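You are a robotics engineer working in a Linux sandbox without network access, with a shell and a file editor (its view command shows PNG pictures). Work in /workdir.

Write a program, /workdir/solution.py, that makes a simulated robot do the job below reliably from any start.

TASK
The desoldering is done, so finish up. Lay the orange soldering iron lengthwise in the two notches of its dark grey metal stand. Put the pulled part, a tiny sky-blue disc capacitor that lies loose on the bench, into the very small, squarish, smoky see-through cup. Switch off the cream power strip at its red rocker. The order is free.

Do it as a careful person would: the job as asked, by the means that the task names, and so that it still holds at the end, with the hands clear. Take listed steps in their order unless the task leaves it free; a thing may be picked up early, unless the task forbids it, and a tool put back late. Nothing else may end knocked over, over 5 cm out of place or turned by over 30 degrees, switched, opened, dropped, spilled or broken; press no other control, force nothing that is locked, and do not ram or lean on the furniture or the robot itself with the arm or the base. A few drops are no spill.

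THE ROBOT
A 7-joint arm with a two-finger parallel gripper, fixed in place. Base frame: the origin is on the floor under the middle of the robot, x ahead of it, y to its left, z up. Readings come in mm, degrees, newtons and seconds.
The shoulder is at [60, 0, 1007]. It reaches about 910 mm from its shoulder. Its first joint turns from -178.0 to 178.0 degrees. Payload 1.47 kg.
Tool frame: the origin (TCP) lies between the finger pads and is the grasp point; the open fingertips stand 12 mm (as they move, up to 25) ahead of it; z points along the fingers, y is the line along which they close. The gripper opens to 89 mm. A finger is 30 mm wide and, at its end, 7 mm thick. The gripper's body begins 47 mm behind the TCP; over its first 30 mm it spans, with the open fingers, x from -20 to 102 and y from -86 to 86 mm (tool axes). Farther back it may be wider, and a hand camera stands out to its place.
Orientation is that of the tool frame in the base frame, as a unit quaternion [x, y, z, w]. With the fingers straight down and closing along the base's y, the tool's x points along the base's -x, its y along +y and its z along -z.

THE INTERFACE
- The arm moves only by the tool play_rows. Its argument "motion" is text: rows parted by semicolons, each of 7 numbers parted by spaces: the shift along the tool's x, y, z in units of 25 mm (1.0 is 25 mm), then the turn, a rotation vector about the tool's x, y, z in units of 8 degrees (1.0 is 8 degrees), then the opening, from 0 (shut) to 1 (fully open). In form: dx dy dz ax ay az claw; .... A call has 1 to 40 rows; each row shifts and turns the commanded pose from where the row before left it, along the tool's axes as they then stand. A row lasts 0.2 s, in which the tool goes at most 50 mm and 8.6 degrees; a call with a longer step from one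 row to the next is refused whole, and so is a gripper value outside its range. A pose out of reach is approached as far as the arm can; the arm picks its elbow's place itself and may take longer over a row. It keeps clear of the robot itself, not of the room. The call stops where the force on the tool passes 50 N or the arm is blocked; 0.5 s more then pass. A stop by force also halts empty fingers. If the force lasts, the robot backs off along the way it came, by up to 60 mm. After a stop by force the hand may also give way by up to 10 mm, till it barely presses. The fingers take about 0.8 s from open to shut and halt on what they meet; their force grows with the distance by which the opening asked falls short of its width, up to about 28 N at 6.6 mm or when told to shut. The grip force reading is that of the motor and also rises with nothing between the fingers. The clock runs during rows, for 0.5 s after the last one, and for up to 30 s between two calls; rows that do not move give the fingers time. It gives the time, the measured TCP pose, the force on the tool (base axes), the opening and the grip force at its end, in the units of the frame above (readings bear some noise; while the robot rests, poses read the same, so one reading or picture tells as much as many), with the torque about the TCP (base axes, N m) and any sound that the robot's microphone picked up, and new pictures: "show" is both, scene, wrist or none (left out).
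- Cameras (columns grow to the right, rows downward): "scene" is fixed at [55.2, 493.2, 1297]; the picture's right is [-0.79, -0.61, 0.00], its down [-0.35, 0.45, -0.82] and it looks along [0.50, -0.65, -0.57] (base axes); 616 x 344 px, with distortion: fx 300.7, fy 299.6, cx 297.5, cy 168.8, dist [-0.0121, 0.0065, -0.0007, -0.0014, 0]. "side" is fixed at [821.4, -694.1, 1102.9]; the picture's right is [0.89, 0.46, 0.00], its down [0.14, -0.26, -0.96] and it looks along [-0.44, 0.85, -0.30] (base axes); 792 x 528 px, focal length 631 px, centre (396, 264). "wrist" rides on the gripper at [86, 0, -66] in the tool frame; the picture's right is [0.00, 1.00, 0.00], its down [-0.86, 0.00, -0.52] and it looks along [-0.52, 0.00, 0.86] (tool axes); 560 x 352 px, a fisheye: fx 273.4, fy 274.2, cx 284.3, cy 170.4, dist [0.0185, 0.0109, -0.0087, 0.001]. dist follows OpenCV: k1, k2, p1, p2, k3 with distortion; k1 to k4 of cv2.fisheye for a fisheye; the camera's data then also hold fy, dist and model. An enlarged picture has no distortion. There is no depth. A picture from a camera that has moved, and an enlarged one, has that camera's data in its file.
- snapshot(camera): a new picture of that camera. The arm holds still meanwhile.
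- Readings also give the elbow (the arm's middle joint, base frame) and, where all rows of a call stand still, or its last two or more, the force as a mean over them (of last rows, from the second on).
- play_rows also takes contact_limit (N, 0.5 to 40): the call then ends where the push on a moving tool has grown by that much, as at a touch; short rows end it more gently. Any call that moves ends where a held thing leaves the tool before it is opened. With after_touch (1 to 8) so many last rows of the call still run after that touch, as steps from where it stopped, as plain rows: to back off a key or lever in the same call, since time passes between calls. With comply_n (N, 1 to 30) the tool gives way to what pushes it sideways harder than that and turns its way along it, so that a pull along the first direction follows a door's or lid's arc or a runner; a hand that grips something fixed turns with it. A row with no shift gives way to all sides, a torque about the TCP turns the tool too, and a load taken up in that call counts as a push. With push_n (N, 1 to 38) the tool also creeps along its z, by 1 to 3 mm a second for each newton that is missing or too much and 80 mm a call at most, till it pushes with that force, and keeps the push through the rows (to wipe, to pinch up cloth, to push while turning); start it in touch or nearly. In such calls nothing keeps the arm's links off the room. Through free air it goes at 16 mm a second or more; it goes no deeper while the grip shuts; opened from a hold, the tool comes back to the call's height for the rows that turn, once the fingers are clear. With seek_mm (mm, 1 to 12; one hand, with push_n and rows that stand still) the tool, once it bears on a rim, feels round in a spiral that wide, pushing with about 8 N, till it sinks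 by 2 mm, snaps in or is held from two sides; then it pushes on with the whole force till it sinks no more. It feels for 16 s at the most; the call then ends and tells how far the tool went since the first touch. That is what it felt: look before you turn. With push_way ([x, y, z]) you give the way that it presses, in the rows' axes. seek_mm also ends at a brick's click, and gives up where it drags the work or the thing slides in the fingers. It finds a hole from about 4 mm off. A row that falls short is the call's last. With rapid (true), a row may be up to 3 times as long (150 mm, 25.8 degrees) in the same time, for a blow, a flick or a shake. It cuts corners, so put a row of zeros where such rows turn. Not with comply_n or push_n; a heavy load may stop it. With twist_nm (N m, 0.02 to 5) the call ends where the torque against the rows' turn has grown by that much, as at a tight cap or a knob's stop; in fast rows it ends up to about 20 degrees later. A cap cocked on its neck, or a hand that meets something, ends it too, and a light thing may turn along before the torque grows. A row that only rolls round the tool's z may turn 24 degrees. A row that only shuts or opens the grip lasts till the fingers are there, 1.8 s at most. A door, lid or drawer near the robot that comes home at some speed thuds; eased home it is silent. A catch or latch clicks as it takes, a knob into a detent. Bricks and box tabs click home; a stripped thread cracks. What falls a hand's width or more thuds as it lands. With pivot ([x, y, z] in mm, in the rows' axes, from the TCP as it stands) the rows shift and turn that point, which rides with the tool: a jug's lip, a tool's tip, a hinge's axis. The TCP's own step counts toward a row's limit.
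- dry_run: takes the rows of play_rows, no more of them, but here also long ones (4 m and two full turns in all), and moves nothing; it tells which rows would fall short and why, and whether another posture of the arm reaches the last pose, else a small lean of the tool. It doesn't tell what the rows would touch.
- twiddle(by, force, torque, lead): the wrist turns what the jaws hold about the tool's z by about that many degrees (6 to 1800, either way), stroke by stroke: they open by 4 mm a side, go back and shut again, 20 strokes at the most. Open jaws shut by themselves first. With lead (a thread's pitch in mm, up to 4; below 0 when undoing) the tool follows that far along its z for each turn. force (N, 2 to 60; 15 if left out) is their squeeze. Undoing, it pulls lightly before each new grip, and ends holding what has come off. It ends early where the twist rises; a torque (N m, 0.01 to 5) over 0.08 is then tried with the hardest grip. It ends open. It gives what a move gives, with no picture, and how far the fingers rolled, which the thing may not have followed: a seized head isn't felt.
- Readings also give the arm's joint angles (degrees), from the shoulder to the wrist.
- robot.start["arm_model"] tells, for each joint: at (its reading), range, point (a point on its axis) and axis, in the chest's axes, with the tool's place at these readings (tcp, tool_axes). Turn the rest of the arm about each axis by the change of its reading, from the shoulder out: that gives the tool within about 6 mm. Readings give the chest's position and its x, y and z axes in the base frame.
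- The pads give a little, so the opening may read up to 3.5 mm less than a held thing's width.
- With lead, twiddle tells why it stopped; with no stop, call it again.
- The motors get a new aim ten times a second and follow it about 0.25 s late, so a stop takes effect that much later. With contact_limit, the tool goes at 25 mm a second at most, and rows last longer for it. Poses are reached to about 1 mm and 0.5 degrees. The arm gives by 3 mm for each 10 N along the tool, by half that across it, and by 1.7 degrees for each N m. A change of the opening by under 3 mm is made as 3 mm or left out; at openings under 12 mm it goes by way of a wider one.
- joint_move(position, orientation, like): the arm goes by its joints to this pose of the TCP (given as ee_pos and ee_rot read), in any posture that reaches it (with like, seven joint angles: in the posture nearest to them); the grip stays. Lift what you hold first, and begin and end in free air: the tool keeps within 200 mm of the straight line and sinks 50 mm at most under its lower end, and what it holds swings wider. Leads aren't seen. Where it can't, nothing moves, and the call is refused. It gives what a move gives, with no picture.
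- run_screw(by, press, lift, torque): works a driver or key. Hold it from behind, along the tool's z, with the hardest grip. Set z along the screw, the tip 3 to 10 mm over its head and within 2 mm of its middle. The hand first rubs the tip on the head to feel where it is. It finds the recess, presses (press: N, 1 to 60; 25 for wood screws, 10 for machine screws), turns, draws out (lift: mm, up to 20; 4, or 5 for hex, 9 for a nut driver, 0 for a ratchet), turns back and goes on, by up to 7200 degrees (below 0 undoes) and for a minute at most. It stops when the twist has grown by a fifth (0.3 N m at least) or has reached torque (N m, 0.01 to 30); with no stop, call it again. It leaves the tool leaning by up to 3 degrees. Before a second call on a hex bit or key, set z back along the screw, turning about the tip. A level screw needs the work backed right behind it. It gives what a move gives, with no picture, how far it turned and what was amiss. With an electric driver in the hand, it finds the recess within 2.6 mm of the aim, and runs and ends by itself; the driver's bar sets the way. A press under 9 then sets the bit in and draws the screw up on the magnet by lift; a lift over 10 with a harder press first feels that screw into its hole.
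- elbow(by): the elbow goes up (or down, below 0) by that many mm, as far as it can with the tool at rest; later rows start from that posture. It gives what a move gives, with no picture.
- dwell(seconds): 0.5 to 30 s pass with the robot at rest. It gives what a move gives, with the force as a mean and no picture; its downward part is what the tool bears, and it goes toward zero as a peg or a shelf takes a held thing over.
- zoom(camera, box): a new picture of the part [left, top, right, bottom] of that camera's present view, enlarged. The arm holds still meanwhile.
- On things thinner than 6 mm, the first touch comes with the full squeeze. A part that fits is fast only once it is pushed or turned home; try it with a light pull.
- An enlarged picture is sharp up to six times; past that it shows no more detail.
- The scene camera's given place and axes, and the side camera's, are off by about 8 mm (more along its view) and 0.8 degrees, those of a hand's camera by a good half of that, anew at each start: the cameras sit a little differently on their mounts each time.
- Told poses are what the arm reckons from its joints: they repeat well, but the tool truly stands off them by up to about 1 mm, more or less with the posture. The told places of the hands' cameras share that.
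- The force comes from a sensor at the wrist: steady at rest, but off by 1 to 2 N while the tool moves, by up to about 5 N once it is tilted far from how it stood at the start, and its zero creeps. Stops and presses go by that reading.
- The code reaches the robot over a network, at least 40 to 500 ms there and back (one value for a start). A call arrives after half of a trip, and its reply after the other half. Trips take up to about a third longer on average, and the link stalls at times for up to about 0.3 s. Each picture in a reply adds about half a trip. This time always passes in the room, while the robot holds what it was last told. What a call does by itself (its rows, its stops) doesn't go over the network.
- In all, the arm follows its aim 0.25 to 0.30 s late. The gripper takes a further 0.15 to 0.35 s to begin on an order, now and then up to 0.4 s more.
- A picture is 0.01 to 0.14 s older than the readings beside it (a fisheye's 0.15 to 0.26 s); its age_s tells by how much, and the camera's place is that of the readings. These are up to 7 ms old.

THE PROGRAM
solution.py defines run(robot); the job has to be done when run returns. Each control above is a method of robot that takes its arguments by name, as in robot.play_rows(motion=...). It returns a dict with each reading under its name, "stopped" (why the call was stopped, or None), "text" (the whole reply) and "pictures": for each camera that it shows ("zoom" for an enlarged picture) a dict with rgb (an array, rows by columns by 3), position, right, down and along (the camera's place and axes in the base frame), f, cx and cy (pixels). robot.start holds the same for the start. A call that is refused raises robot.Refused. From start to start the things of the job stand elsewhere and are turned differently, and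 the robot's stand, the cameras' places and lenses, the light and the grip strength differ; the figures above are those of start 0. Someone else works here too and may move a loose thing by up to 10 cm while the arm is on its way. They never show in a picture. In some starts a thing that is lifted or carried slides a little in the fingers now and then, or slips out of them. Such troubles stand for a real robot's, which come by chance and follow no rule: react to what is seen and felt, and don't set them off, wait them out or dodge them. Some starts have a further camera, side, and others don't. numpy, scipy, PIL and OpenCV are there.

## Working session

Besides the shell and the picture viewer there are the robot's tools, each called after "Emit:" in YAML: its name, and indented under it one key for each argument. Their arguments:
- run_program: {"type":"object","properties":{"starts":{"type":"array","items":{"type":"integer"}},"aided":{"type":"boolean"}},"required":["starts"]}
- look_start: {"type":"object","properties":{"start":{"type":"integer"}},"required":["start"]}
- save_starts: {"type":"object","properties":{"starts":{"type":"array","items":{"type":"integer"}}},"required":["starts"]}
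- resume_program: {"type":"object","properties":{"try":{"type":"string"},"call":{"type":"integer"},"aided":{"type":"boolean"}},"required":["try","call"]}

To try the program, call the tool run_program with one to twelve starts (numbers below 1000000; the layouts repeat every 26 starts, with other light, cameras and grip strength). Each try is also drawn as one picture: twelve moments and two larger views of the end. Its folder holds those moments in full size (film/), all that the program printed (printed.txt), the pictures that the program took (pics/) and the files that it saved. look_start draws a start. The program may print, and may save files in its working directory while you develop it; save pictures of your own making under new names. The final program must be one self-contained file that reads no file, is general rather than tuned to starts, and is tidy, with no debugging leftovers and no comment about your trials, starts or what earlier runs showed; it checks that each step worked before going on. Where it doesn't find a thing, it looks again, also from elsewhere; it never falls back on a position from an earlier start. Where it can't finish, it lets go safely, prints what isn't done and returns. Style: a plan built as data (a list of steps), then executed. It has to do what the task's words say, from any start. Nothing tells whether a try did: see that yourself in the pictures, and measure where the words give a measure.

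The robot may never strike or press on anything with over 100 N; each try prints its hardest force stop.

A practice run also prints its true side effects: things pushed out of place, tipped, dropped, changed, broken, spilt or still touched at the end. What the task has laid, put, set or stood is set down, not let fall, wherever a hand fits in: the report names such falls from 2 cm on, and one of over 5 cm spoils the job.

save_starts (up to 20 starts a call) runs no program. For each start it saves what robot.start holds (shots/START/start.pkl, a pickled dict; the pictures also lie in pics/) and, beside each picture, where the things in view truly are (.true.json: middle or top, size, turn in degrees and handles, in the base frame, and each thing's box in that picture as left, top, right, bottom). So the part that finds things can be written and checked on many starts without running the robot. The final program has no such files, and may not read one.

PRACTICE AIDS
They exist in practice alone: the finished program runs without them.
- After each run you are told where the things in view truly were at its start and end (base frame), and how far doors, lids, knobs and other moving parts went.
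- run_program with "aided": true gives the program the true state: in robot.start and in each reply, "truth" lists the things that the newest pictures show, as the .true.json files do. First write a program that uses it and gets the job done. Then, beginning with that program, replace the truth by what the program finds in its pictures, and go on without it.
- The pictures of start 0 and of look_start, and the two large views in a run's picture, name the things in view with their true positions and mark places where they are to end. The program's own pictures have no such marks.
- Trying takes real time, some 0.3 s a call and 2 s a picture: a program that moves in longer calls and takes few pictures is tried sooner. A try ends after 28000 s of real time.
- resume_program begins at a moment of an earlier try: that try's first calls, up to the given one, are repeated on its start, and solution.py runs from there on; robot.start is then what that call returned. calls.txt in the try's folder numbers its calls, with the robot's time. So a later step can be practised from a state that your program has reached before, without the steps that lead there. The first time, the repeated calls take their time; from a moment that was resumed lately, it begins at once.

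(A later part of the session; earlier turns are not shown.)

```bash
cd /workdir && cat src/30_shapes.py src/31_things.py
```

```text
# ----------------------------------------------------- fitting known shapes

@dataclass
class Sighting:
    """Where a thing is: its origin, and the bearing and rise of its x axis.
    It is sure once close pictures have confirmed it."""
    pos: np.ndarray
    yaw: float = 0.0
    rise: float = 0.0
    score: float = 0.0
    sure: bool = False

    @property
    def rot(self):
        return Rotation.from_euler("yz", [-self.rise, self.yaw], degrees=True)

    def point(self, own):
        return self.pos + self.rot.apply(own)

    def own(self, point):
        return self.rot.inv().apply(point - self.pos)


def likeliest(sightings):
    return sorted(sightings, key=lambda sighting: -sighting.score)


class Shape:
    """A thing's edges, given as lines through corners and cut into short pieces."""

    def __init__(self, spacing, *lines):
        starts, ends = [], []
        for line in map(np.array, lines):
            for a, b in zip(line, line[1:]):
                if not np.allclose(a, b):
                    cuts = np.linspace(a, b, 1 + max(1, round(np.linalg.norm(b - a) / spacing)))
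                    starts.extend(cuts[:-1])
                    ends.extend(cuts[1:])
        self.points = (np.array(starts) + ends) / 2
        self.ways = normed(np.array(ends) - starts)
        self.reach = np.linalg.norm(self.points[:, :2], axis=1).max()


def ring(radius, x=0.0, z=0.0):
    return [[x, 0, z] + radius * unit(angle) for angle in range(0, 361, 15)]


def outline(length, width, corner=0.0, x=0.0, z=0.0):
    """The corners of a level rectangle with rounded corners."""
    line = []
    for quarter, signs in enumerate([(1, 1), (-1, 1), (-1, -1), (1, -1)]):
        centre = [x + signs[0] * (length / 2 - corner), signs[1] * (width / 2 - corner), z]
        line += [centre + corner * unit(90 * quarter + angle) for angle in (0, 30, 60, 90)]
    return line + line[:1]


def edge_field(rgb, sigma, faint):
    """The edges' direction as a doubled angle, fading out for those fainter than faint."""
    smooth = blurred(np.sqrt(rgb + 8), sigma)
    gx, gy = (cv2.Sobel(smooth, cv2.CV_32F, *order) * sigma / 8 for order in ((1, 0), (0, 1)))
    xx, xy, yy = (np.sum(a * b, -1) for a, b in ((gx, gx), (gx, gy), (gy, gy)))
    strength = np.sqrt(xx + yy) + 1e-6
    return np.dstack([yy - xx, -2 * xy]) / (strength * (strength + faint))[..., None]


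def doubled(ways):
    x, y = normed(ways[:, :2] + 1e-9).T
    return np.column_stack([x * x - y * y, 2 * x * y])


def sweep(shape, picture, places, yaws, faint, count=1):
    """The places and turns on a grid at which a flat shape matches a picture best."""
    cell = places[0, 1, 0] - places[0, 0, 0]
    edges = edge_field(picture.chart(places), 1.0, faint) * picture.shows_freely(places)[..., None]
    half = int(shape.reach / cell) + 2
    scores = []
    for yaw in yaws:
        turn = Rotation.from_euler("z", yaw, degrees=True)
        columns, rows = np.round(turn.apply(shape.points)[:, :2] / cell).astype(int).T + half
        kernel = np.zeros((2 * half + 1, 2 * half + 1, 2), np.float32)
        np.add.at(kernel, (rows, columns), doubled(turn.apply(shape.ways)) / len(rows))
        scores.append(sum(cv2.filter2D(edges[..., k], -1, kernel[..., k], borderType=cv2.BORDER_CONSTANT)
                          for k in (0, 1)))
    best, turns = np.max(scores, 0), np.argmax(scores, 0)
    found = []
    for _ in range(count):
        peak = np.unravel_index(best.argmax(), best.shape)
        found.append(Sighting(places[peak], float(yaws[turns[peak]]), score=float(best[peak])))
        cv2.circle(best, (int(peak[1]), int(peak[0])), half // 2, -1.0, -1)
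    return found


def support(shape, sighting, picture, edges):
    """How well a picture's edges follow a shape at this place, from -1 to 1."""
    points = sighting.point(shape.points)
    pixels = picture.project(points)
    ways = picture.project(points + sighting.rot.apply(shape.ways)) - pixels
    return float(np.mean(np.sum(sampled(edges, pixels) * doubled(ways), 1) * picture.shows(points)))


def fit(shape, picture, guess, blurs, faint):
    """Slide and turn a shape onto its edges in a picture, from coarse blurs to fine."""
    def moved(change):
        return Sighting(guess.pos + at_height(change, 0), guess.yaw + np.degrees(change[2] / shape.reach))

    for blur in blurs:
        edges = edge_field(picture.rgb, max(0.8, blur / picture.grain(guess.pos)), faint)
        simplex = np.vstack([np.zeros(3), np.eye(3) * blur * 1.5])
        result = minimize(lambda change: -support(shape, moved(change), picture, edges), simplex[0],
                          method="Nelder-Mead", options=dict(initial_simplex=simplex, xatol=blur / 15, fatol=1e-3))
        guess = replace(moved(result.x), score=-float(result.fun))
    return guess


def meeting_point(pictures, points):
    """The place nearest to the rays from each picture's camera through its point."""
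    rays = [normed(point - picture.eye) for picture, point in zip(pictures, points)]
    across = [np.eye(3) - np.outer(ray, ray) for ray in rays]
    return np.linalg.solve(sum(across), sum(a @ picture.eye for a, picture in zip(across, pictures)))


def triangulated(pictures, sightings, back, front):
    """A thing's true place and slope from how two points on its axis appear in the pictures."""
    a, b = (meeting_point(pictures, [s.point([x, 0, 0]) for s in sightings]) for x in (back, front))
    way = normed(b - a)
    return Sighting((a + b - way * (back + front)) / 2, bearing(way), float(np.degrees(np.arcsin(way[2]))))


def brush(picture, z, size):
    """A round kernel that is about size mm wide at the level z."""
    pixels = int(size / picture.grain(at_height(picture.eye, z))) | 1
    return cv2.getStructuringElement(cv2.MORPH_ELLIPSE, (pixels, pixels))


def patches(mask, picture, z, smallest):
    """The patches of a mask that cover at least so many mm² at the level z, each as
    the pixels of its hull and the middle, length and width of the box round it."""
    for contour in cv2.findContours(mask, cv2.RETR_EXTERNAL, cv2.CHAIN_APPROX_SIMPLE)[0]:
        hull = cv2.convexHull(contour)[:, 0]
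        middle, sides, angle = cv2.minAreaRect(picture.on_level(hull, z)[:, :2].astype(np.float32))
        box = Sighting(at_height(middle, z), angle + 90 * (sides[1] > sides[0]))
        width, length = np.sort(sides) + picture.grain(box.pos)
        if length * width >= smallest and cv2.contourArea(hull) > 0:
            yield hull, box, length, width


def colours(picture, sighting, points):
    """The picture's colours at points given in a thing's own frame."""
    return sampled(picture.rgb, picture.project(sighting.point(points)))


def redness(rgb):
    return (rgb[..., 0] - rgb[..., 1:].max(-1)) / (rgb[..., 0] + rgb[..., 1] + 20)


def blueness(rgb):
    return (rgb[..., 2] - rgb[..., 0]) / (rgb[..., 2] + rgb[..., 0] + 10)


def is_orange(rgb):
    return redness(rgb) > 0.25


@dataclass(frozen=True)
class Thing:
    """How to find a thing: spot(picture, bench) gives likely places in a wide picture,
    measure(workplace, guess) takes a closer look and gives the thing's place or None."""
    name: str
    spot: Callable
    measure: Callable


# ----------------------------------------------------------- the capacitor
# Its origin is the middle of its disc; x points along its leads.

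DISC_MIDDLE, CAPACITOR_MIDDLE = 2.0, 3.5
LEADS = Shape(0.5, *([(5.5, y, -0.8), (10.5, y, -0.8)] for y in (-3.1, -2.3, 2.3, 3.1)))


def blue_discs(picture, z, blue=0.33):
    """Blue spots of the disc's size; their score tells how round they are."""
    smooth = blurred(picture.rgb, 0.8)
    tinted = (blueness(smooth) > blue) & (smooth[..., 2] > 1.05 * smooth[..., 1])
    mask = cv2.morphologyEx(tinted.astype(np.uint8), cv2.MORPH_OPEN, brush(picture, z, 1.3))
    for hull, box, length, width in patches(mask, picture, z, 15):
        slack = 2 * picture.grain(box.pos)
        if 7 - slack < length < 12 + slack:
            moments = cv2.moments(hull)
            middle = np.array([moments["m10"], moments["m01"]]) / moments["m00"]
            yield Sighting(picture.on_level(middle, z), box.yaw, score=width / length)


def disc_near(picture, point, within):
    discs = [(apart(disc.pos, point), disc) for disc in blue_discs(picture, point[2])]
    return cheapest([(within, None)] + discs)


def spot_capacitor(picture, bench):
    """Small blue discs, best where they are round and lie by themselves."""
    for blue in (0.33, 0.2):
        for disc in blue_discs(picture, bench + DISC_MIDDLE, blue):
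            own, around = colours(picture, disc, ring(2.5)), colours(picture, disc, ring(14) + ring(20))
            busy = np.percentile(np.abs(np.log((around + 10) / (np.median(around, 0) + 10))).max(1), 80)
            crowded = min(busy, 0.6) + np.mean(blueness(around) > 0.3)
            yield replace(disc, score=0.3 * disc.score + np.mean(blueness(own)) - crowded)


def measure_capacitor(place, guess):
    """Place the disc from two sides, and find its leads. Near where it was last,
    it may also stand on edge or have its leads hidden."""
    pictures, discs = place.read_closely(lambda picture, _: disc_near(picture, guess.pos, 25),
                                         Sighting(guess.pos, azimuth(guess.pos)), 230, 35, views=2)
    if not discs:
        return None
    pos = meeting_point(pictures, [disc.pos for disc in discs])
    fields = [edge_field(picture.rgb, max(0.8, 0.25 / picture.grain(pos)), 0.1) for picture in pictures]
    capacitor = likeliest(
        Sighting(pos, yaw, score=np.mean([support(LEADS, Sighting(pos, yaw), *view) for view in zip(pictures, fields)]))
        for yaw in range(0, 360, 3))[0]
    last = place.known.get(CAPACITOR)
    if last and apart(last.pos, pos) < 250 and (capacitor.score < 0.15 or max(d.score for d in discs) < 0.72):
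        return Sighting(pos, discs[0].yaw)
    return capacitor if capacitor.score > 0.15 else None


# ----------------------------------------------------------------- the cup
# Its origin lies on the bench under its middle.

CUP_HEIGHT, CUP_INSIDE = 20.0, 13.5
CUP_RIM = Shape(1.5, outline(32.5, 32.5, corner=7, z=CUP_HEIGHT))
CUP_TINT = np.log([0.73, 0.70, 0.61])


def spot_cup(picture, bench):
    """Rounded squares of the cup's size, best where the ground shows through dimmed."""
    places = picture.footprint(bench + CUP_HEIGHT, 1.5)
    for found in sweep(CUP_RIM, picture, places, np.arange(0, 90, 10), 0.08, count=8):
        cup = replace(found, pos=at_height(found.pos, bench))
        inside = np.median(colours(picture, cup, ring(7, z=10) + ring(11, z=15)), 0)
        around = np.median(colours(picture, cup, ring(30)), 0)
        off_tint = np.linalg.norm(np.log((inside + 5) / (around + 5)) - CUP_TINT)
        yield replace(cup, score=found.score - 0.4 * min(off_tint, 0.5))


def read_cup(picture, guess):
    """Fit the rim; part of it may be hidden where the cup was surely seen before."""
    cup = fit(CUP_RIM, picture, guess, (1.5, 0.8, 0.45), 0.05)
    return cup if cup.score > (0.5 if guess.sure and apart(cup.pos, guess.pos) < 6 else 0.75) else None


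def measure_cup(place, guess):
    _, cups = place.read_closely(read_cup, guess, 240, 40, views=1)
    return cups[0] if cups else None


# -------------------------------------------------------------- the rocker
# Its origin is the middle of its face; x points from the O to the I. The
# strip is off when the face rises along x, that is when the O is down.

ROCKER_HEIGHT = 35.0
ROCKER_FACE = Shape(0.7, ring(3.55, x=-5), ring(2.05, x=-5), outline(7, 1.55, x=5.8),
                    outline(25.3, 14.4, corner=2, z=-1.5))


def spot_rocker(picture, bench):
    """Red patches of the rocker's size, best where cream lies all round them."""
    z = bench + ROCKER_HEIGHT
    red = redness(blurred(picture.rgb, 0.8)) > 0.2
    mask = cv2.morphologyEx(red.astype(np.uint8), cv2.MORPH_CLOSE, brush(picture, z, 8))
    for _, box, length, width in patches(mask, picture, z, 70):
        around = colours(picture, box, ring(19))
        cream = (around[:, 1] > 60) & (np.abs(redness(around)) < 0.15) & (around[:, 0] > around[:, 2])
        if length < 45:
            yield replace(box, score=cream.mean() - abs(length - 25) / 40 - abs(width - 15) / 40)


def read_rocker(picture, guess):
    """Fit the face with its O and I, unless glare washes it out."""
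    found = sweep(ROCKER_FACE, picture, grid(guess.pos, 30, 0.35), np.arange(0, 360, 5), 0.5)[0]
    face = fit(ROCKER_FACE, picture, found, (0.6, 0.3), 0.5)
    red = redness(colours(picture, face, list(product(range(-8, 9, 2), (-4.7, 4.7), [0])))) > 0.12
    return face if face.score > 0.35 and red.mean() > 0.58 else None


def measure_rocker(place, guess):
    pictures, faces = place.read_closely(read_rocker, guess, 220, 40, views=2)
    if not faces or abs(wrap(faces[0].yaw - faces[1].yaw)) > 20:
        return None
    rocker = replace(triangulated(pictures, faces, -6, 6), pos=(faces[0].pos + faces[1].pos) / 2)
    return rocker if abs(rocker.rise) > 4 else None


# --------------------------------------------------------------- the stand
# Its origin lies on the bench under its middle; x points to the narrow notch.

def notched_plate(x, floor, floor_width, horns):
    side = [(x, 28, 6), (x, 28, horns), (x, 25, horns), (x, floor_width / 2, floor)]
    return side + [(x, -y, z) for _, y, z in side[::-1]]


NOTCHES = [(-80, 33, 22, 58), (72, 43, 8, 67)]
STAND_BASE = Shape(4, outline(200, 70, z=6))
STAND_PLATES = Shape(3, *(notched_plate(x + face, *notch) for face in (-1.5, 1.5) for x, *notch in NOTCHES))
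IRON_IN_STAND = np.array([-12.0, 0.0, 48.0])


def spot_stand(picture, bench):
    """Rectangles of the size of the stand's base, best where they are plain inside."""
    places = picture.footprint(bench + 6, 3.0)
    for found in sweep(STAND_BASE, picture, places, np.arange(0, 180, 3), 0.1, count=3):
        inside = colours(picture, found, list(product(range(-45, 46, 9), range(-26, 27, 13), [0])))
        plain = inside[~is_orange(inside)]
        busy = np.std(np.log(plain + 10), 0).max() if len(plain) > 10 else 1.0
        yield Sighting(at_height(found.pos, bench), found.yaw, score=found.score - 0.5 * max(0, busy - 0.25))


def read_stand(picture, guess):
    """Fit the base, and tell its two ends apart by the notched plates."""
    starts = [replace(guess, pos=guess.point([x, 0, 0])) for x in (0, -16, 16)]
    base = likeliest(fit(STAND_BASE, picture, start, (3, 1.2, 0.6), 0.1) for start in starts)[0]
    if guess.sure and base.score > 0.55 and apart(base.pos, guess.pos) < 6:
        return base
    edges = edge_field(picture.rgb, 1.0, 0.1)
    ways = [replace(base, yaw=base.yaw + turn) for turn in (0, 180)]
    plates = [support(STAND_PLATES, way, picture, edges) for way in ways]
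    if base.score > 0.55 and max(plates) > max(0.2, min(plates) + 0.12):
        return ways[np.argmax(plates)]
    return None


def measure_stand(place, guess):
    _, stands = place.read_closely(read_stand, guess, 340, 150, views=1)
    return stands[0] if stands else None


# ---------------------------------------------------------------- the iron
# Its origin lies on its axis, halfway along its whole length; x points to the tip.

IRON_AXIS, IRON_RISE = 15.5, 2.5
HANDLE_BACK, HANDLE_FRONT = -104.5, 55.5
HANDLE_PROFILE = [(-104, 14), (-10, 14.5), (15, 12), (33, 17), (42, 13), (52, 20)]
HANDLE = Shape(2, *([(x, side * y, 0) for x, y in HANDLE_PROFILE] for side in (-1, 1)),
               [(-106, -12, 0), (-106, 12, 0)], [(58, -18, 0), (58, 18, 0)])


def spot_iron(picture, bench):
    """The orange shape that is most like the iron's handle."""
    orange = picture.repainted(np.dstack([is_orange(picture.rgb) * np.float32(200)] * 3))
    found = sweep(HANDLE, orange, picture.footprint(bench + IRON_AXIS, 3.0), np.arange(0, 360, 5), 2.0)
    return [iron for iron in found if iron.score > 0.15]


def orange_places(picture, z):
    return picture.on_level(np.argwhere(is_orange(picture.rgb))[:, ::-1], z)


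def read_iron(picture, guess):
    """Centre a guess on the orange pixels round it, with the flaring end ahead."""
    places = orange_places(picture, guess.pos[2])
    length, centre = HANDLE_FRONT - HANDLE_BACK, (HANDLE_FRONT + HANDLE_BACK) / 2
    handle = Sighting(guess.pos + centre * unit(guess.yaw), guess.yaw)
    for _ in range(4):
        own = handle.own(places).reshape(-1, 3)
        x, y, _ = own[(np.abs(own[:, 0]) < 0.65 * length) & (np.abs(own[:, 1]) < 26)].T
        if len(x) * picture.grain(handle.pos) ** 2 < 2000:
            return None
        slope, offset = np.polyfit(x, y, 1)
        ends = np.percentile(x, [0.3, 99.7])
        handle = Sighting(handle.point([ends.mean(), offset, 0]), handle.yaw + np.degrees(slope))
    whole = picture.shows(handle.point([[side * (np.ptp(ends) / 2 + 6), 0, 0] for side in (-1, 1)])).all()
    if not (whole and 0.8 < np.ptp(ends) / length < 1.35):
        return None
    back, front = (np.std(y[np.abs(x - end) < 9]) / np.std(y[np.abs(x - 0.46 * end) < 8]) for end in ends)
    yaw = handle.yaw + 180 * (back > front)
    return Sighting(handle.pos - centre * unit(yaw), yaw)


def measure_iron(place, guess):
    """Place the handle from two sides, and once more at the height that this gives."""
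    pictures, _ = place.read_closely(read_iron, guess, 320, 155, views=2)
    for _ in range(2):
        seen = [read_iron(picture, guess) for picture in pictures]
        if not seen or not all(seen) or abs(wrap(seen[0].yaw - seen[1].yaw)) > 30:
            return None
        guess = triangulated(pictures, seen, -80, 30)
    return guess


CAPACITOR = Thing("the capacitor", spot_capacitor, measure_capacitor)
CUP = Thing("the cup", spot_cup, measure_cup)
ROCKER = Thing("the strip's rocker", spot_rocker, measure_rocker)
STAND = Thing("the iron's stand", spot_stand, measure_stand)
IRON = Thing("the iron", spot_iron, measure_iron)
```

```bash
cd /workdir && cat src/40_place.py src/60_plan.py
```

```text
# ----------------------------------------------------------- the workplace

# Rounds of pictures from high up: how far from the shoulder, and at which azimuths.
SURVEYS = [(440, (-20, 15, 50, 85)), (330, (100, 65, 30, -5, -40)), (600, (-50, -22, 6, 34, 62, 90))]
SURVEY_HEIGHT = SHOULDER[2] + 200

# The slants to look from, for one picture of a thing and for two.
SLANTS = {1: (0, 18, -18), 2: (18, -18, 0, 32)}

# Heights of the tool over the bench: to look from, and to travel at.
LOOK_HEIGHT, TRAVEL_HEIGHT = 115.0, 170.0


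class Workplace:
    """The arm, its camera, and what has been seen of the bench so far."""

    def __init__(self, robot):
        self.robot = robot
        self.arm = Arm(robot)
        self.mount = np.zeros(6)
        self.calibrated = False
        self.bench = None
        self.survey = []
        self.known = {}
        self.held = None
        self.grasp = None
        self.carry = None
        self.way_in = None
        self.doubts = []
        self.snags = []
        self.times_laid = 0

    def go(self, pose):
        """Bring the hand to a pose well above the bench; False if it is out of reach."""
        arm = self.arm
        swing = abs(roll_between(arm.aim, pose, arm.joints[6])) + np.linalg.norm(pose.lean - arm.aim.lean)
        if apart(arm.aim.pos, pose.pos) < 170 and swing < 45 and abs(arm.joints[2]) < 25:
            arm.rise(min(pose.pos[2], self.bench + LOOK_HEIGHT))
            if arm.move(pose):
                return True
        return arm.travel(pose, self.bench + TRAVEL_HEIGHT)

    def zoom(self, point, reach):
        """An enlarged picture of what lies within reach of a point."""
        self.arm.pause()
        lens, pose = self.robot.start["pictures"]["wrist"], self.arm.pose
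        local = (pose.rot * CAMERA_AXES).inv().apply(point - pose.point(CAMERA_IN_TOOL))
        off_axis = np.arctan2(np.hypot(*local[:2]), local[2])
        size = np.array(lens["rgb"].shape[1::-1])
        half = np.clip(lens["f"] * np.arctan2(reach, np.linalg.norm(local)), 45, size.min() / 2)
        middle = [lens["cx"], lens["cy"]] + lens["f"] * off_axis * normed(local[:2] + 1e-9)
        middle = np.clip(middle, half, size - half)
        box = [int(value) for value in (*(middle - half), *(middle + half))]
        return Picture(self.robot.zoom(camera="wrist", box=box)["pictures"]["zoom"], self.mount)

    def look(self, point, distance, reach, **view):
        self.go(viewpoint(point, distance, lowest=self.bench + LOOK_HEIGHT, **view))
        return self.zoom(point, reach)

    def read_closely(self, read, guess, distance, reach, views):
        """So many close pictures of a thing, with what read finds in them. Glare or
        the cord may spoil a picture, and then one from another side takes its place."""
        pictures, sightings = [], []
        for slant in SLANTS[views]:
            picture = self.look(guess.pos, distance, reach, slant=slant * unit(guess.yaw + 90))
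            sighting = read(picture, guess)
            if sighting:
                pictures.append(picture)
                sightings.append(sighting)
            if len(pictures) == views:
                return pictures, sightings
        return [], []

    def look_round(self, radius, azimuths):
        """Take a round of wide pictures, which from now on are the survey."""
        self.survey = []
        for angle in azimuths:
            below = at_height(SHOULDER + radius * unit(angle), SURVEY_HEIGHT - 300)
            pose = viewpoint(below, 300)
            self.arm.travel(pose, min(pose.pos[2], SHOULDER[2] - 50))
            self.survey.append(self.zoom(below, 300))

    def spotted(self, thing, pictures, count):
        """The likeliest few places of a thing in some wide pictures."""
        pictures = [Picture(picture.data, self.mount) for picture in pictures]
        best = []
        for seen in likeliest(s for picture in pictures for s in thing.spot(picture, self.bench)):
            if apart(seen.pos, SHOULDER) < REACH and all(apart(seen.pos, other.pos) > 60 for other in best):
                best.append(seen)
        return best[:count]

    def guesses(self, thing):
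        """Where to look for a thing: where it was last, round there, and where surveys suggest."""
        last = self.known.get(thing)
        if last and last.sure:
            yield last
        if last:
            yield from self.spotted(thing, [self.look(last.pos, 350, 270)], 2)
        for survey in SURVEYS if last else [None] + SURVEYS:
            if survey:
                self.look_round(*survey)
            for rough in self.spotted(thing, self.survey, 3):
                yield from self.spotted(thing, [self.look(rough.pos, 350, 270)], 1)

    def locate(self, thing):
        """Find a thing afresh and measure its place."""
        for guess in self.guesses(thing):
            found = thing.measure(self, guess)
            if found:
                self.known[thing] = replace(found, sure=True)
                return self.known[thing]
        raise Setback(f"{thing.name} was not found")

    def confirm(self, thing, seen_there):
        """Have a thing found afresh if a last glance misses it, unless that was done for this very place."""
        pos = self.known[thing].pos
        if not seen_there and all(apart(pos, doubt) > 4 for doubt in self.doubts):
            self.doubts.append(pos)
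            raise Setback(f"{thing.name} is not where it was")

    def crowding(self, pose, opening, obstacles):
        """How many points of obstacles, or of places that stopped the fingers before, lie under the open fingers."""
        points = np.vstack([obstacles, *self.snags])
        x, y, _ = np.abs(Pose(pose.pos, pose.heading).own(points)).T
        return int(np.sum((x < FINGER_HALF_WIDTH + 1) & (y < opening / 2 + FINGER_THICKNESS + 1)))

    def require_depth(self, z):
        """Remember the place if something has kept the fingers from coming down to z."""
        pose, reach = self.arm.pose, self.arm.width / 2 + FINGER_THICKNESS
        if pose.pos[2] > z:
            across = np.linspace(-FINGER_HALF_WIDTH, FINGER_HALF_WIDTH, 10)
            self.snags.append(pose.point(list(product(across, np.linspace(-reach, reach, 12), [FINGERTIP]))))
            raise Setback("something is in the fingers' way")

    def take(self, thing, narrowest, widest):
        """Shut the fingers on a thing."""
        self.arm.grip(0)
        self.held, self.grasp = thing, self.arm.aim
        require(narrowest < self.arm.width < widest, f"the fingers did not shut on {thing.name}")

    def holding(self):
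        return self.held is not None and self.arm.width > (15 if self.held is IRON else 2.5)

    def release(self):
        """Open the fingers a little at a time, and draw the hand out upward."""
        width = self.arm.width
        for wider in (3, 6, 9, 12, 22) if self.held is IRON else (13,):
            self.arm.grip(width + wider)
        self.known[self.held] = Sighting(at_height(self.arm.pose.pos, self.bench))
        self.held = None
        self.withdraw()

    def withdraw(self):
        self.arm.rise(self.arm.aim.pos[2] + 30, 10)
        self.arm.rise(self.bench + LOOK_HEIGHT + 20)
        self.arm.grip(FULL_OPENING)

    def let_go_safely(self):
        """After a setback: put back what is still held, and get the hand clear."""
        arm = self.arm
        arm.grip(arm.claw * FULL_OPENING)
        if self.holding():
            if apart(arm.aim.pos, self.grasp.pos) > 5:
                arm.rise(self.bench + TRAVEL_HEIGHT - 30, 12)
                arm.move(self.grasp.lifted_to(arm.aim.pos[2]), 14, 3)
            arm.move(arm.aim.lifted_to(self.bench + FINGERTIP), 3, contact_limit=3)
        if self.held:
            self.release()
        elif self.bench is not None:
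            self.withdraw()


# ---------------------------------------------------------------- the plan

@dataclass
class Task:
    """A goal, the check that it is reached, and the steps that lead to it."""
    goal: str
    reached: Callable
    steps: list
    attempts: int


SURVEY = Task("survey the bench", bench_is_known, [survey_bench], 2)
CALIBRATE = Task("calibrate the hand camera", camera_is_calibrated, [find_capacitor, calibrate_on_capacitor], 3)
STOW_CAPACITOR = Task("put the capacitor into the cup", capacitor_is_in_cup,
                      [find_capacitor, plan_pinch, reach_over_capacitor, pick_up_capacitor,
                       carry_capacitor_to_cup, centre_capacitor_over_cup, let_capacitor_into_cup], 12)
SWITCH_OFF = Task("switch off the power strip", strip_is_off, [touch_rocker, press_rocker], 4)
REST_IRON = Task("lay the iron in its stand", iron_is_in_stand,
                 [plan_carry, reach_over_iron, pick_up_iron, carry_iron_to_stand,
                  lower_iron_into_notches, let_go_of_iron], 12)

# A task that is already reached is only checked, so the last three entries
# make sure that nothing was undone while the iron and its cord were moved.
PLAN = [SURVEY, CALIBRATE, STOW_CAPACITOR, SWITCH_OFF, REST_IRON, STOW_CAPACITOR, SWITCH_OFF, REST_IRON]


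def carry_out(task, place):
    """Run a task's steps until its check passes; False if its attempts run out."""
    for attempts_left in range(task.attempts, -1, -1):
        try:
            if task.reached(place):
                return True
            for step in task.steps if attempts_left else []:
                step(place)
        except (Setback, place.robot.Refused) as setback:
            print(f"Setback while trying to {task.goal}: {setback}")
            place.let_go_safely()
    return False


def run(robot):
    place = Workplace(robot)
    failed = []
    for task in PLAN:
        if task not in failed and (SURVEY in failed or not carry_out(task, place)):
            failed.append(task)
    for task in failed:
        print(f"Not done: {task.goal}.")
    if not failed:
        print("The capacitor is in the cup, the strip is off and the iron lies in its stand.")
```

```bash
cd /workdir && cat src/50_steps.py
```

```text
# -------------------------------------------------- steps: getting to know

# Views of the capacitor that pin down the camera's mount.
CALIBRATION_VIEWS = [dict(distance=240, turn=0), dict(distance=240, turn=120, aside=130),
                     dict(distance=240, turn=150), dict(distance=450, turn=90),
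                     dict(distance=450, turn=-90), dict(distance=240, turn=-150),
                     dict(distance=240, turn=-120, aside=-130)]
CALIBRATION_SLANTS = [(28, 90), (28, -90)]


def bench_is_known(place):
    return place.bench is not None


def survey_bench(place):
    place.look_round(*SURVEYS[0])
    place.bench = bench_level(place.survey)


def camera_is_calibrated(place):
    return place.calibrated


def find_capacitor(place):
    place.locate(CAPACITOR)


def calibrate_on_capacitor(place):
    capacitor = place.known[CAPACITOR]
    views = CALIBRATION_VIEWS + [dict(distance=230, slant=slant * unit(azimuth(capacitor.pos) + side), turn=side)
                                 for slant, side in CALIBRATION_SLANTS]
    pictures, pixels = [], []
    for view in views:
        picture = place.look(capacitor.pos, reach=35, **view)
        disc = disc_near(picture, capacitor.pos, 25)
        if disc:
            pictures.append(picture)
            pixels.append(picture.project(disc.pos))
    require(len(pictures) >= len(views) - 2, "the capacitor was lost from view")
    mount, pos, misses = calibrate(pictures, pixels, capacitor.pos)
    require(misses.max() < 3, "the views of the capacitor disagree")
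    place.mount, place.bench, place.calibrated = mount, pos[2] - DISC_MIDDLE, True
    place.known[CAPACITOR] = replace(capacitor, pos=pos)


# ---------------------------------------------------- steps: the capacitor

CAPACITOR_OPENING = 29.0
CAPACITOR_CARRY = 42.0


def capacitor_is_in_cup(place):
    cup, capacitor = place.locate(CUP), place.known.get(CAPACITOR)
    if not capacitor or apart(capacitor.pos, cup.pos) > 60:
        return False
    _, discs = place.read_closely(lambda picture, _: disc_near(picture, cup.pos + 5 * UP, CUP_INSIDE),
                                  cup, 240, 40, views=1)
    return bool(discs)


def clutter_round(place, capacitor):
    """Points of the bench near the capacitor that show the edges of larger things."""
    places = grid(capacitor.pos, 45, 1.0)
    edges = edge_field(place.look(capacitor.pos, 240, 55).chart(places), 1.0, 0.3)
    _, labels, stats, _ = cv2.connectedComponentsWithStats((np.linalg.norm(edges, axis=2) > 0.6).astype(np.uint8))
    points = places[(labels > 0) & (stats[labels, cv2.CC_STAT_AREA] > 120)]
    return points[[apart(point, capacitor.point([2, 0, 0])) > 11 for point in points]]


def plan_pinch(place):
    """Choose a pinch across the leads that is clear of other things. Where
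    one lies close, the fingers come down beside the disc and slide over it."""
    capacitor, cup = place.known[CAPACITOR], place.known[CUP]
    require(apart(capacitor.pos, cup.pos) > CUP_INSIDE, "the capacitor seems to be in the cup already")
    rim = cup.point(CUP_RIM.points)
    obstacles = np.vstack([clutter_round(place, capacitor)] + [rim] * 10)
    options = []
    for turn, side in product(range(0, 360, 15), (0, -1, 1)):
        way_in, pinch = (pose_with([side * x, 0, FINGERTIP - DISC_MIDDLE], capacitor.pos, capacitor.yaw + turn)
                         for x in (20, 9))
        crowding = [place.crowding(pose, CAPACITOR_OPENING, obstacles) for pose in (way_in, pinch)]
        awkward = 10 * strain(pinch) + abs(posture(pinch)[0][6]) / 20 + abs(wrap(2 * turn)) / 2 + 40 * abs(side)
        options.append((2 * crowding[0] + 0.4 * crowding[1] + awkward, (way_in, pinch)))
    place.way_in, place.grasp = cheapest(options)


def reach_over_capacitor(place):
    capacitor = place.known[CAPACITOR]
    require(place.go(place.way_in.shifted(100 * UP)), "the capacitor is out of reach")
    place.arm.claw = CAPACITOR_OPENING / FULL_OPENING
    place.arm.glide(place.way_in.shifted(55 * UP))
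    place.confirm(CAPACITOR, disc_near(place.zoom(capacitor.pos, 35), capacitor.pos, 4))


def pick_up_capacitor(place):
    """Feel for the bench with the fingertips, and pinch the disc just above it."""
    arm, way_in = place.arm, place.way_in
    arm.glide(way_in.shifted(45 * UP), 15)
    if arm.move(way_in.shifted(7 * UP), 4, contact_limit=4):
        arm.move(way_in.shifted(-8 * UP), 0.8, contact_limit=2.5)
    place.require_depth(way_in.pos[2] + 3.5)
    arm.move(place.grasp.lifted_to(arm.aim.pos[2] + 0.6), 1.5, contact_limit=4)
    place.take(CAPACITOR, 2.5, 18)
    arm.glide(arm.aim.lifted_to(max(place.bench + FINGERTIP + CAPACITOR_CARRY, arm.aim.pos[2] + 15)), 12)
    require(place.holding(), "the capacitor slipped out")


def carry_capacitor_to_cup(place):
    """Carry it low, and stop where the camera sees whether the cup is still there."""
    arm, cup = place.arm, place.known[CUP]
    poses = [pose_with([22, 0, FINGERTIP], cup.pos + CAPACITOR_CARRY * UP, arm.aim.heading + turn)
             for turn in range(-180, 180, 10)]
    hover = cheapest([(10 * strain(pose) + abs(wrap(pose.heading - arm.aim.heading)), pose) for pose in poses])
    arm.glide(hover.lifted_to(max(hover.pos[2], arm.aim.pos[2])), 20)
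    arm.glide(hover, 15)
    seen = read_cup(place.zoom(cup.pos + CUP_HEIGHT * UP, 40), cup)
    place.confirm(CUP, seen and apart(seen.pos, cup.pos) < 4)


def centre_capacitor_over_cup(place):
    """See where the disc sits between the fingers, and bring the middle of disc and leads over the cup."""
    arm, capacitor, grasp = place.arm, place.known[CAPACITOR], place.grasp
    expected = arm.pose.point([grasp.own(capacitor.pos)[0], 0, FINGERTIP - 1])
    disc = disc_near(place.zoom(expected, 25), expected, 8)
    require(place.holding(), "the capacitor slipped out")
    leads = grasp.rot.inv().apply(unit(capacitor.yaw))[0] * CAPACITOR_MIDDLE * (capacitor.score > 0)
    middle = [arm.pose.own(disc.pos if disc else expected)[0] + leads, 0, FINGERTIP]
    arm.glide(pose_with(middle, place.known[CUP].pos + (CUP_HEIGHT + 12) * UP, arm.aim.heading), 10)


def let_capacitor_into_cup(place):
    """The fingers do not fit into the cup, so they open just over its rim."""
    arm = place.arm
    arm.move(arm.aim.lifted_to(place.bench + CUP_HEIGHT + FINGERTIP + 2), 2, contact_limit=2.5)
    require(place.holding(), "the capacitor slipped out")
    place.release()


# ------------------------------------------------------- steps: the switch

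PRESS_POINT, PRESS_LEAN, PRESS_FORCE = np.array([-10.5, 0.0, 0.0]), 20.0, 43.0


def strip_is_off(place):
    return place.locate(ROCKER).rise > 0


def touch_rocker(place):
    """Set an edge of the shut fingertips on the rocker's O end."""
    arm, rocker = place.arm, place.known[ROCKER]
    poses = [pose_with([side * FINGER_HALF_WIDTH, 0, FINGERTIP], rocker.point(PRESS_POINT),
                       rocker.yaw + 90 - 90 * side, PRESS_LEAN * unit(rocker.yaw)) for side in (-1, 1)]
    touch = cheapest([(strain(poses[0]), poses[0]), (strain(poses[1]) + 5, poses[1])])
    require(place.go(touch.shifted(80 * UP)), "the rocker is out of reach")
    reds = spot_rocker(place.zoom(rocker.pos, 130), place.bench)
    place.confirm(ROCKER, any(apart(red.pos, rocker.pos) < 6 for red in reds))
    arm.grip(0)
    arm.glide(touch.shifted(30 * UP), 20)
    arm.settle(touch.shifted(30 * UP))
    require(arm.move(arm.aim.shifted(-20 * UP), 4, contact_limit=5), "something lies over the rocker")
    require(not arm.move(arm.aim.shifted(-20 * UP), 1, contact_limit=3), "the fingers missed the rocker")


def press_rocker(place):
    """Push until it clicks, steering against the fingertip's creep toward the pivot."""
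    arm, inward = place.arm, unit(place.known[ROCKER].yaw)
    start = arm.pose.pos
    for _ in range(12):
        if "click" in arm.reply["text"] or np.linalg.norm(arm.force) > PRESS_FORCE or arm.pose.pos[2] < start[2] - 9:
            break
        creep = (arm.pose.pos - start) @ inward
        arm.move(arm.aim.shifted(-3.5 * UP - inward * (1.2 + np.clip(creep, -1.2, 2))), 2)
    place.withdraw()


# --------------------------------------------------------- steps: the iron

IRON_OPENING = 55.0
GRIP_PLACES = (-20.0, -40.0, -4.0)
GRIP_DEPTH = 13.5
SEATED = IRON_IN_STAND[2] + GRIP_DEPTH
CARRY_HEIGHT, CARRY_ARCH = 115.0, 110.0
CORD_END = -150.0
CORD_FROM_ROCKER = np.array([40.0, 80.0, 0.0])


@dataclass
class Carry:
    """A way to bring the iron to its stand. facing is 1 when the camera is over
    the cord's end of the iron and -1 when it is over the flange."""
    grasp: Pose
    facing: int
    lean: float
    beside: np.ndarray
    path: list


def iron_is_in_stand(place):
    """True when the iron lies along the stand in both notches; a first lay has to be well centred."""
    stand, iron = place.locate(STAND), place.locate(IRON)
    along = stand.own(iron.pos)[0] - IRON_IN_STAND[0]
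    at_notches = np.array([stand.own(iron.point([x - IRON_IN_STAND[0] - along, 0, 0])) for x, *_ in NOTCHES])
    off = np.abs(at_notches - IRON_IN_STAND)[:, 1:].max(0)
    return (abs(wrap(iron.yaw - stand.yaw)) < 10 and off[0] < 7 and off[1] < 11
            and abs(along) < (5.5 if place.times_laid < 3 else 16))


def over_stand(stand, iron_ahead, facing, lean, z):
    """The pose that holds the iron, whose origin lies iron_ahead of the fingers, over its seat."""
    pos = stand.point(IRON_IN_STAND - [iron_ahead, 0, 0])
    return Pose(at_height(pos, z), stand.yaw + 90 - 90 * facing, lean * unit(stand.yaw))


def arched_path(start, end, roll, cord_end, anchor, pull, rows):
    """Poses that take the cord's end up, in toward where the cord comes from, and
    over, while the hand turns by roll. That keeps the slack from sweeping the bench."""
    a, b = (at_height(Pose(pose.pos, pose.heading).point(cord_end) - anchor, 0) for pose in (start, end))
    near, far = np.linalg.norm(a), np.linalg.norm(b)
    size = min(1.0, abs(roll) / 140)
    path = []
    for time in np.arange(1, rows + 1) / rows:
        share, arch = np.clip((time - 0.2 * size) / (1 - 0.4 * size), 0, 1), size * min(1, 4 * time, 4 * (1 - time))
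        radius = near + (far - near) * share
        radius += (pull * min(near, far) - radius) * arch
        point = anchor + radius * unit(bearing(a) + wrap(bearing(b) - bearing(a)) * share)
        z = start.pos[2] + (end.pos[2] - start.pos[2]) * share + arch * CARRY_ARCH
        pose = pose_with(cord_end, at_height(point, z), start.heading + roll * share)
        pose.lean = start.lean + (end.lean - start.lean) * share
        path.append(pose.lifted_to(np.clip(ceiling(pose), z - arch * CARRY_ARCH, z)))
    return path


def winding(angles):
    """How far from zero a run of angles gets, counted on past half a turn."""
    return float(np.abs(np.unwrap(angles, period=360)).max())


def plan_carry(place):
    """Choose the grasp and the way to the stand that are easiest on the arm and the cord."""
    iron, stand = place.known[IRON], place.known[STAND]
    rocker = place.known.get(ROCKER)
    anchor = rocker.point(CORD_FROM_ROCKER) if rocker else iron.point([2 * CORD_END, 0, 0])
    plates = stand.point(STAND_PLATES.points)
    grip = cheapest([(place.crowding(Pose(iron.point([x, 0, 0]), iron.yaw), IRON_OPENING, plates) + rank, x)
                     for rank, x in enumerate(GRIP_PLACES)])
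    pitch = np.clip(iron.rise - IRON_RISE, -20, 20) if abs(iron.rise - IRON_RISE) > 4 else 0.0
    height = max(place.bench + CARRY_HEIGHT, iron.pos[2] + GRIP_DEPTH + 55)
    beside = 85 * unit(stand.yaw + 90) * np.sign(stand.own(anchor)[1])
    short = wrap(stand.yaw - iron.yaw)
    options = []
    for facing, outward, roll, pull in product((1, -1), (0, 8, 16), (short, short - 360 * np.sign(short)),
                                               (0.65, 0.8, 1.0)):
        lean = outward * unit(azimuth(iron.pos))
        grasp = pose_with([0, 0, GRIP_DEPTH], iron.point([grip, 0, 0]), iron.yaw + 90 - 90 * facing,
                          lean + pitch * unit(iron.yaw))
        lean_along = lean @ unit(iron.yaw)
        end = over_stand(stand, -grip, facing, lean_along, place.bench + CARRY_HEIGHT + 25)
        cord_end = np.array([-facing * (CORD_END - grip), 0, 0])
        route = (grasp.lifted_to(height), end.shifted(beside), roll, cord_end, anchor, pull)
        poses = [grasp] + arched_path(*route, 24) + [end]
        cords = [pose.point(cord_end) - anchor for pose in poses]
        kink = winding([wrap(pose.heading + 90 - 90 * facing - bearing(cord)) for pose, cord in zip(poses, cords)])
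        last_joint = winding([posture(pose)[0][6] for pose in poses])
        cost = (100 * pull + max(np.hypot(*cord[:2]) for cord in cords) + 300 * (kink > 180) + 5 * outward
                + 0.3 * last_joint + 1000 * (last_joint > 180) + 10 * max(strain(pose, 180) for pose in poses))
        length = sum(np.linalg.norm(a.pos - b.pos) for a, b in zip(poses[1:-2], poses[2:-1]))
        options.append((cost, (grasp, facing, lean_along, route, int(max(length / 11, abs(roll) / 1.85)) + 2)))
    grasp, facing, lean_along, route, rows = cheapest(options)
    place.carry = Carry(grasp, facing, lean_along, beside, arched_path(*route, rows))


def reach_over_iron(place):
    iron, grasp = place.known[IRON], place.carry.grasp
    require(place.arm.travel(grasp.shifted(115 * UP), place.bench + TRAVEL_HEIGHT), "the iron is out of reach")
    seen = read_iron(place.zoom(iron.pos, 300), iron)
    place.confirm(IRON, seen and np.all(np.abs(iron.own(seen.pos)[:2]) < [15, 5]))


def pick_up_iron(place):
    arm, carry = place.arm, place.carry
    arm.claw = (IRON_OPENING if len(place.snags) < 2 else IRON_OPENING - 12) / FULL_OPENING
    arm.glide(carry.grasp.shifted(65 * UP), 12)
    arm.move(carry.grasp, 5, contact_limit=8)
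    place.require_depth(carry.grasp.pos[2] + 8)
    place.take(IRON, 20, 37)
    arm.glide(carry.grasp.lifted_to(carry.path[0].pos[2]), 12)
    require(place.holding(), "the iron slipped out")


def glance_at_stand(place):
    """The stand as it shows beside the held iron, or None."""
    stand = place.known[STAND]
    picture = place.zoom(stand.pos, 300)
    readings = (read_stand(picture, guess) for guess in [stand] + likeliest(spot_stand(picture, place.bench)))
    return next((seen for seen in readings if seen and abs(wrap(seen.yaw - stand.yaw)) < 45), None)


def carry_iron_to_stand(place):
    """Stop beside the stand and see where it is now, if need be from farther off."""
    arm, stand = place.arm, place.known[STAND]
    require(arm.follow(place.carry.path), arm.stopped or "the arm fell short of a pose")
    seen = glance_at_stand(place)
    if not seen:
        arm.move(arm.aim.shifted(place.carry.beside + arm.aim.rot.apply([40, 0, -60])), 12)
        seen = glance_at_stand(place)
    place.confirm(STAND, seen)
    if seen and (apart(seen.pos, stand.pos) > 4 or abs(wrap(seen.yaw - stand.yaw)) > 2):
        place.known[STAND] = seen


def iron_ahead(place):
    """How far the held iron's origin lies ahead of the fingers, from the handle's end under the camera."""
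    pose, facing = place.arm.pose, place.carry.facing
    picture = place.zoom(pose.point([40, 0, GRIP_DEPTH]), 300)
    rays = pose.rot.inv().apply(picture.rays(np.argwhere(is_orange(picture.rgb))[:, ::-1])).reshape(-1, 3)
    eye = pose.own(picture.eye)
    x, y, _ = (eye + rays * (GRIP_DEPTH - eye[2]) / rays[:, 2:]).T
    x = x[(np.abs(y) < 16) & (x > 0)]
    require(place.holding() and len(x) > 2000, "the iron slipped out")
    end = np.percentile(x, 99.9)
    return -end - HANDLE_BACK if facing > 0 else end - HANDLE_FRONT


def lower_until_touch(place):
    """Lower the iron over its seat until it touches; gives how far above the seat that is."""
    arm, carry, stand = place.arm, place.carry, place.known[STAND]
    ahead = -place.known[IRON].own(carry.grasp.point([0, 0, GRIP_DEPTH]))[0]
    arm.glide(over_stand(stand, ahead, carry.facing, carry.lean, place.bench + CARRY_HEIGHT), 10, 3)
    ahead = iron_ahead(place)
    require(-15 < ahead < 52, "the iron sits badly in the fingers")
    above = over_stand(stand, ahead, carry.facing, carry.lean, place.bench + SEATED + 34)
    arm.glide(above, 8, 3)
    arm.settle(above)
    return feel_for_notches(place)


def feel_for_notches(place):
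    touched = not place.arm.move(place.arm.aim.lifted_to(place.bench + SEATED - 14), 1.5, contact_limit=3)
    require(place.holding(), "the iron slipped out")
    require(touched, "the iron did not meet the notches")
    return place.arm.pose.pos[2] - place.bench - SEATED


def draw_cord_off_stand(place):
    """Lift the cord out of the notch, and take it back behind the stand's rear plate."""
    arm = place.arm
    behind = arm.aim.shifted(place.carry.beside - 90 * unit(place.known[STAND].yaw))
    for pose in (arm.aim.lifted_to(place.bench + 210), behind.lifted_to(place.bench + 210),
                 behind.lifted_to(place.bench + CARRY_HEIGHT)):
        arm.move(pose, 12)
        require(place.holding(), "the iron slipped out")


def lower_iron_into_notches(place):
    """A touch well above the seat means that the cord lies in a notch."""
    height = lower_until_touch(place)
    if height > 6.5:
        draw_cord_off_stand(place)
        height = lower_until_touch(place)
    for _ in range(4):
        if height < 5:
            return
        height, before = feel_for_notches(place), height
        if height > before - 2:
            return
    raise Setback("the iron did not come to rest")


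def let_go_of_iron(place):
    place.release()
    place.times_laid += 1
```

```bash
cd /workdir && cat dev/harness.py; python3 -m pyflakes --version; python3 -m flake8 --version; python3 -m pylint --version
```

```text
# ===== development harness
import pickle,builtins,traceback,time as _time
_OUT=open('log.txt','w'); _LOG=[]; _T={}; _T0={}; _STEP=['']
np.set_printoptions(precision=1,suppress=True,linewidth=220)
def log(*a): builtins.print(*a,file=_OUT,flush=True)
def print(*a): log('PRINT',*a); builtins.print(str(a[0])[:150])
def _upd(r):
    for t in r.get('truth') or []:
        _T[t['name']]=t; _T0.setdefault(t['name'],t)
class _Spy:
    def __init__(s,r):
        s.r=r; s.start=dict(r.start); s.Refused=r.Refused; s.last=r.start; s.n=0; _upd(r.start); s.resumed=False
        if 'wrist' not in (s.start.get('pictures') or {}):
            q=r.snapshot(camera='wrist'); s.start['pictures']=q['pictures']; s.resumed=True; _upd(q)
    def __getattr__(s,name):
        def call(**k):
            s.n+=1
            try: r=getattr(s.r,name)(**k)
            except s.r.Refused as e: log('  REFUSED',name,str(e)[:150]); raise
            _upd(r)
            if name=='zoom':
                c=dict(r['pictures']['zoom']); c.update(tag=_STEP[0],tcp=np.array(s.last['ee_pos']),quat=s.last['ee_rot'],truth=r.get('truth'),width=s.last['grip_width'],mount=_P[0].mount,bench=_P[0].bench)
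                c['png']=cv2.imencode('.png',c.pop('rgb'))[1]; _LOG.append(c); log('  pic',len(_LOG)-1)
            elif name=='dwell': s.last=r
            else:
                s.last=r
                extra=[l[:90] for l in r['text'].split('\n') if not l.startswith(('time_s','ee_','force:','torque','grip_w','grasp_f','joint','elbow','chest','mean f','truth'))]
                log(' ',s.n,name[:5],k.get('motion','').count(';')+1,r['time_s'],r['ee_pos'],'F',r['force'],'w',r['grip_width'],'J',np.round(r['joint angles']).astype(int).tolist(),extra or '')
            return r
        return call
_P=[None]
def _true(thing):
    t=_T.get({CAPACITOR:'sky blue disc capacitor',CUP:'small clear cup',ROCKER:'red strip switch',STAND:'soldering iron rest',IRON:'orange soldering iron'}[thing])
    if not t: return None
    c=np.array(t['centre'],float)
    if thing is CAPACITOR: return Sighting(c+3.5*unit(t['yaw']),t['yaw']+180)
    if thing is CUP: return Sighting(c-10*UP,t['yaw'])
    if thing is STAND: return Sighting(at_height(c,720),t['yaw']+90)
    if thing is IRON: return Sighting(c,t['yaw']+180)
    return Sighting(np.array(t['handles'][0],float),bearing(np.cross(t['axis'],UP)),-t['now'])
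_locate=Workplace.locate
def _loc(s,thing):
    n=len(_LOG); f=_locate(s,thing); t=_true(thing)
    log('LOCATED',thing.name,f.pos,'yaw %.1f rise %.1f score %.2f'%(f.yaw,f.rise,f.score),'pics',len(_LOG)-n,*(('ERR',t.own(f.pos),'%.1f'%wrap(f.yaw-t.yaw),t.rise) if t else ()))
    return f
Workplace.locate=_loc
_init=Workplace.__init__
def _ini(s,r):
    _init(s,r); _P[0]=s
    if r.resumed and RESUME: s.bench=720.8; s.mount=np.array([2.03, -0.29, -7.56, -0.0, 0.09, -0.09]); s.calibrated=True; s.known[CAPACITOR]=Sighting(np.array(RESUME,float)); s.look_round(*SURVEYS[0])
RESUME=[510,207,720]
Workplace.__init__=_ini
_cal=calibrate
def calibrate(*a):
    r=_cal(*a); log('CAL',r[0].round(2).tolist(),r[1],r[2]); return r
_ia=iron_ahead
def iron_ahead(place):
    a=_ia(place); t=_true(IRON); log('AHEAD %.1f'%a,-t.own(place.arm.pose.pos) if t else ''); return a
def _wrapf(f):
    def g(place):
        _STEP[0]=f.__name__; log('STEP',f.__name__); r=f(place)
        if r is not None: log('CHECK',f.__name__,r)
        if f.__name__=='plan_pinch': c=place.known[CAPACITOR]; log('PINCH twist %.0f'%wrap(place.grasp.heading-c.yaw),place.grasp.own(c.pos))
        if f.__name__=='plan_carry': c=place.carry; log('CARRY',c.facing,c.grasp,len(c.path),'roll %.0f'%(c.path[-1].heading-c.grasp.heading),'top %.0f'%max(p.pos[2] for p in c.path))
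        return r
    return g
for _t in {id(t):t for t in PLAN}.values(): _t.reached=_wrapf(_t.reached); _t.steps=[_wrapf(f) for f in _t.steps]
_run=run
def run(robot):
    spy=_Spy(robot); t0=_time.process_time()
    try:
        _run(spy)
        if _T and 'red strip switch' in _T:
            p=_P[0]; _STEP[0]='overview'; t=_true(ROCKER); p.look(t.point([60,80,0]),330,270); p.look(at_height((t.pos+_true(STAND).pos)/2,720),490,400)
    except Exception as e:
        log(traceback.format_exc()); builtins.print('EXC',repr(e))
    pickle.dump(_LOG,open('log.pkl','wb'))
    if _T:
        out=[]
        for n,t in _T.items():
            if n in ('sky blue disc capacitor','orange soldering iron') or 'cord' in n or 'centre' not in t: continue
            d=np.linalg.norm(np.array(t['centre'])-_T0[n]['centre']); r=abs(wrap(t.get('yaw',0)-_T0[n].get('yaw',0)))
            if d>5 or r>5: out.append((n.split()[-1],round(d),round(r)))
        S,I=_true(STAND),_true(IRON)
        log('SHIFTS',out,'cap',np.array(_T['sky blue disc capacitor']['centre'])-_T['small clear cup']['centre'],'iron',S.own(I.pos)-IRON_IN_STAND,wrap(I.yaw-S.yaw),'tilt',_T['orange soldering iron']['tilt'],'cuptilt',_T['small clear cup'].get('tilt'),'sw',_T['red strip switch']['now'],'pics',len(_LOG),'calls',spy.n,'t',spy.last['time_s'],'cpu %.0f'%(_time.process_time()-t0))
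python3.13: No module named pyflakes
python3.13: No module named flake8
python3.13: No module named pylint
```

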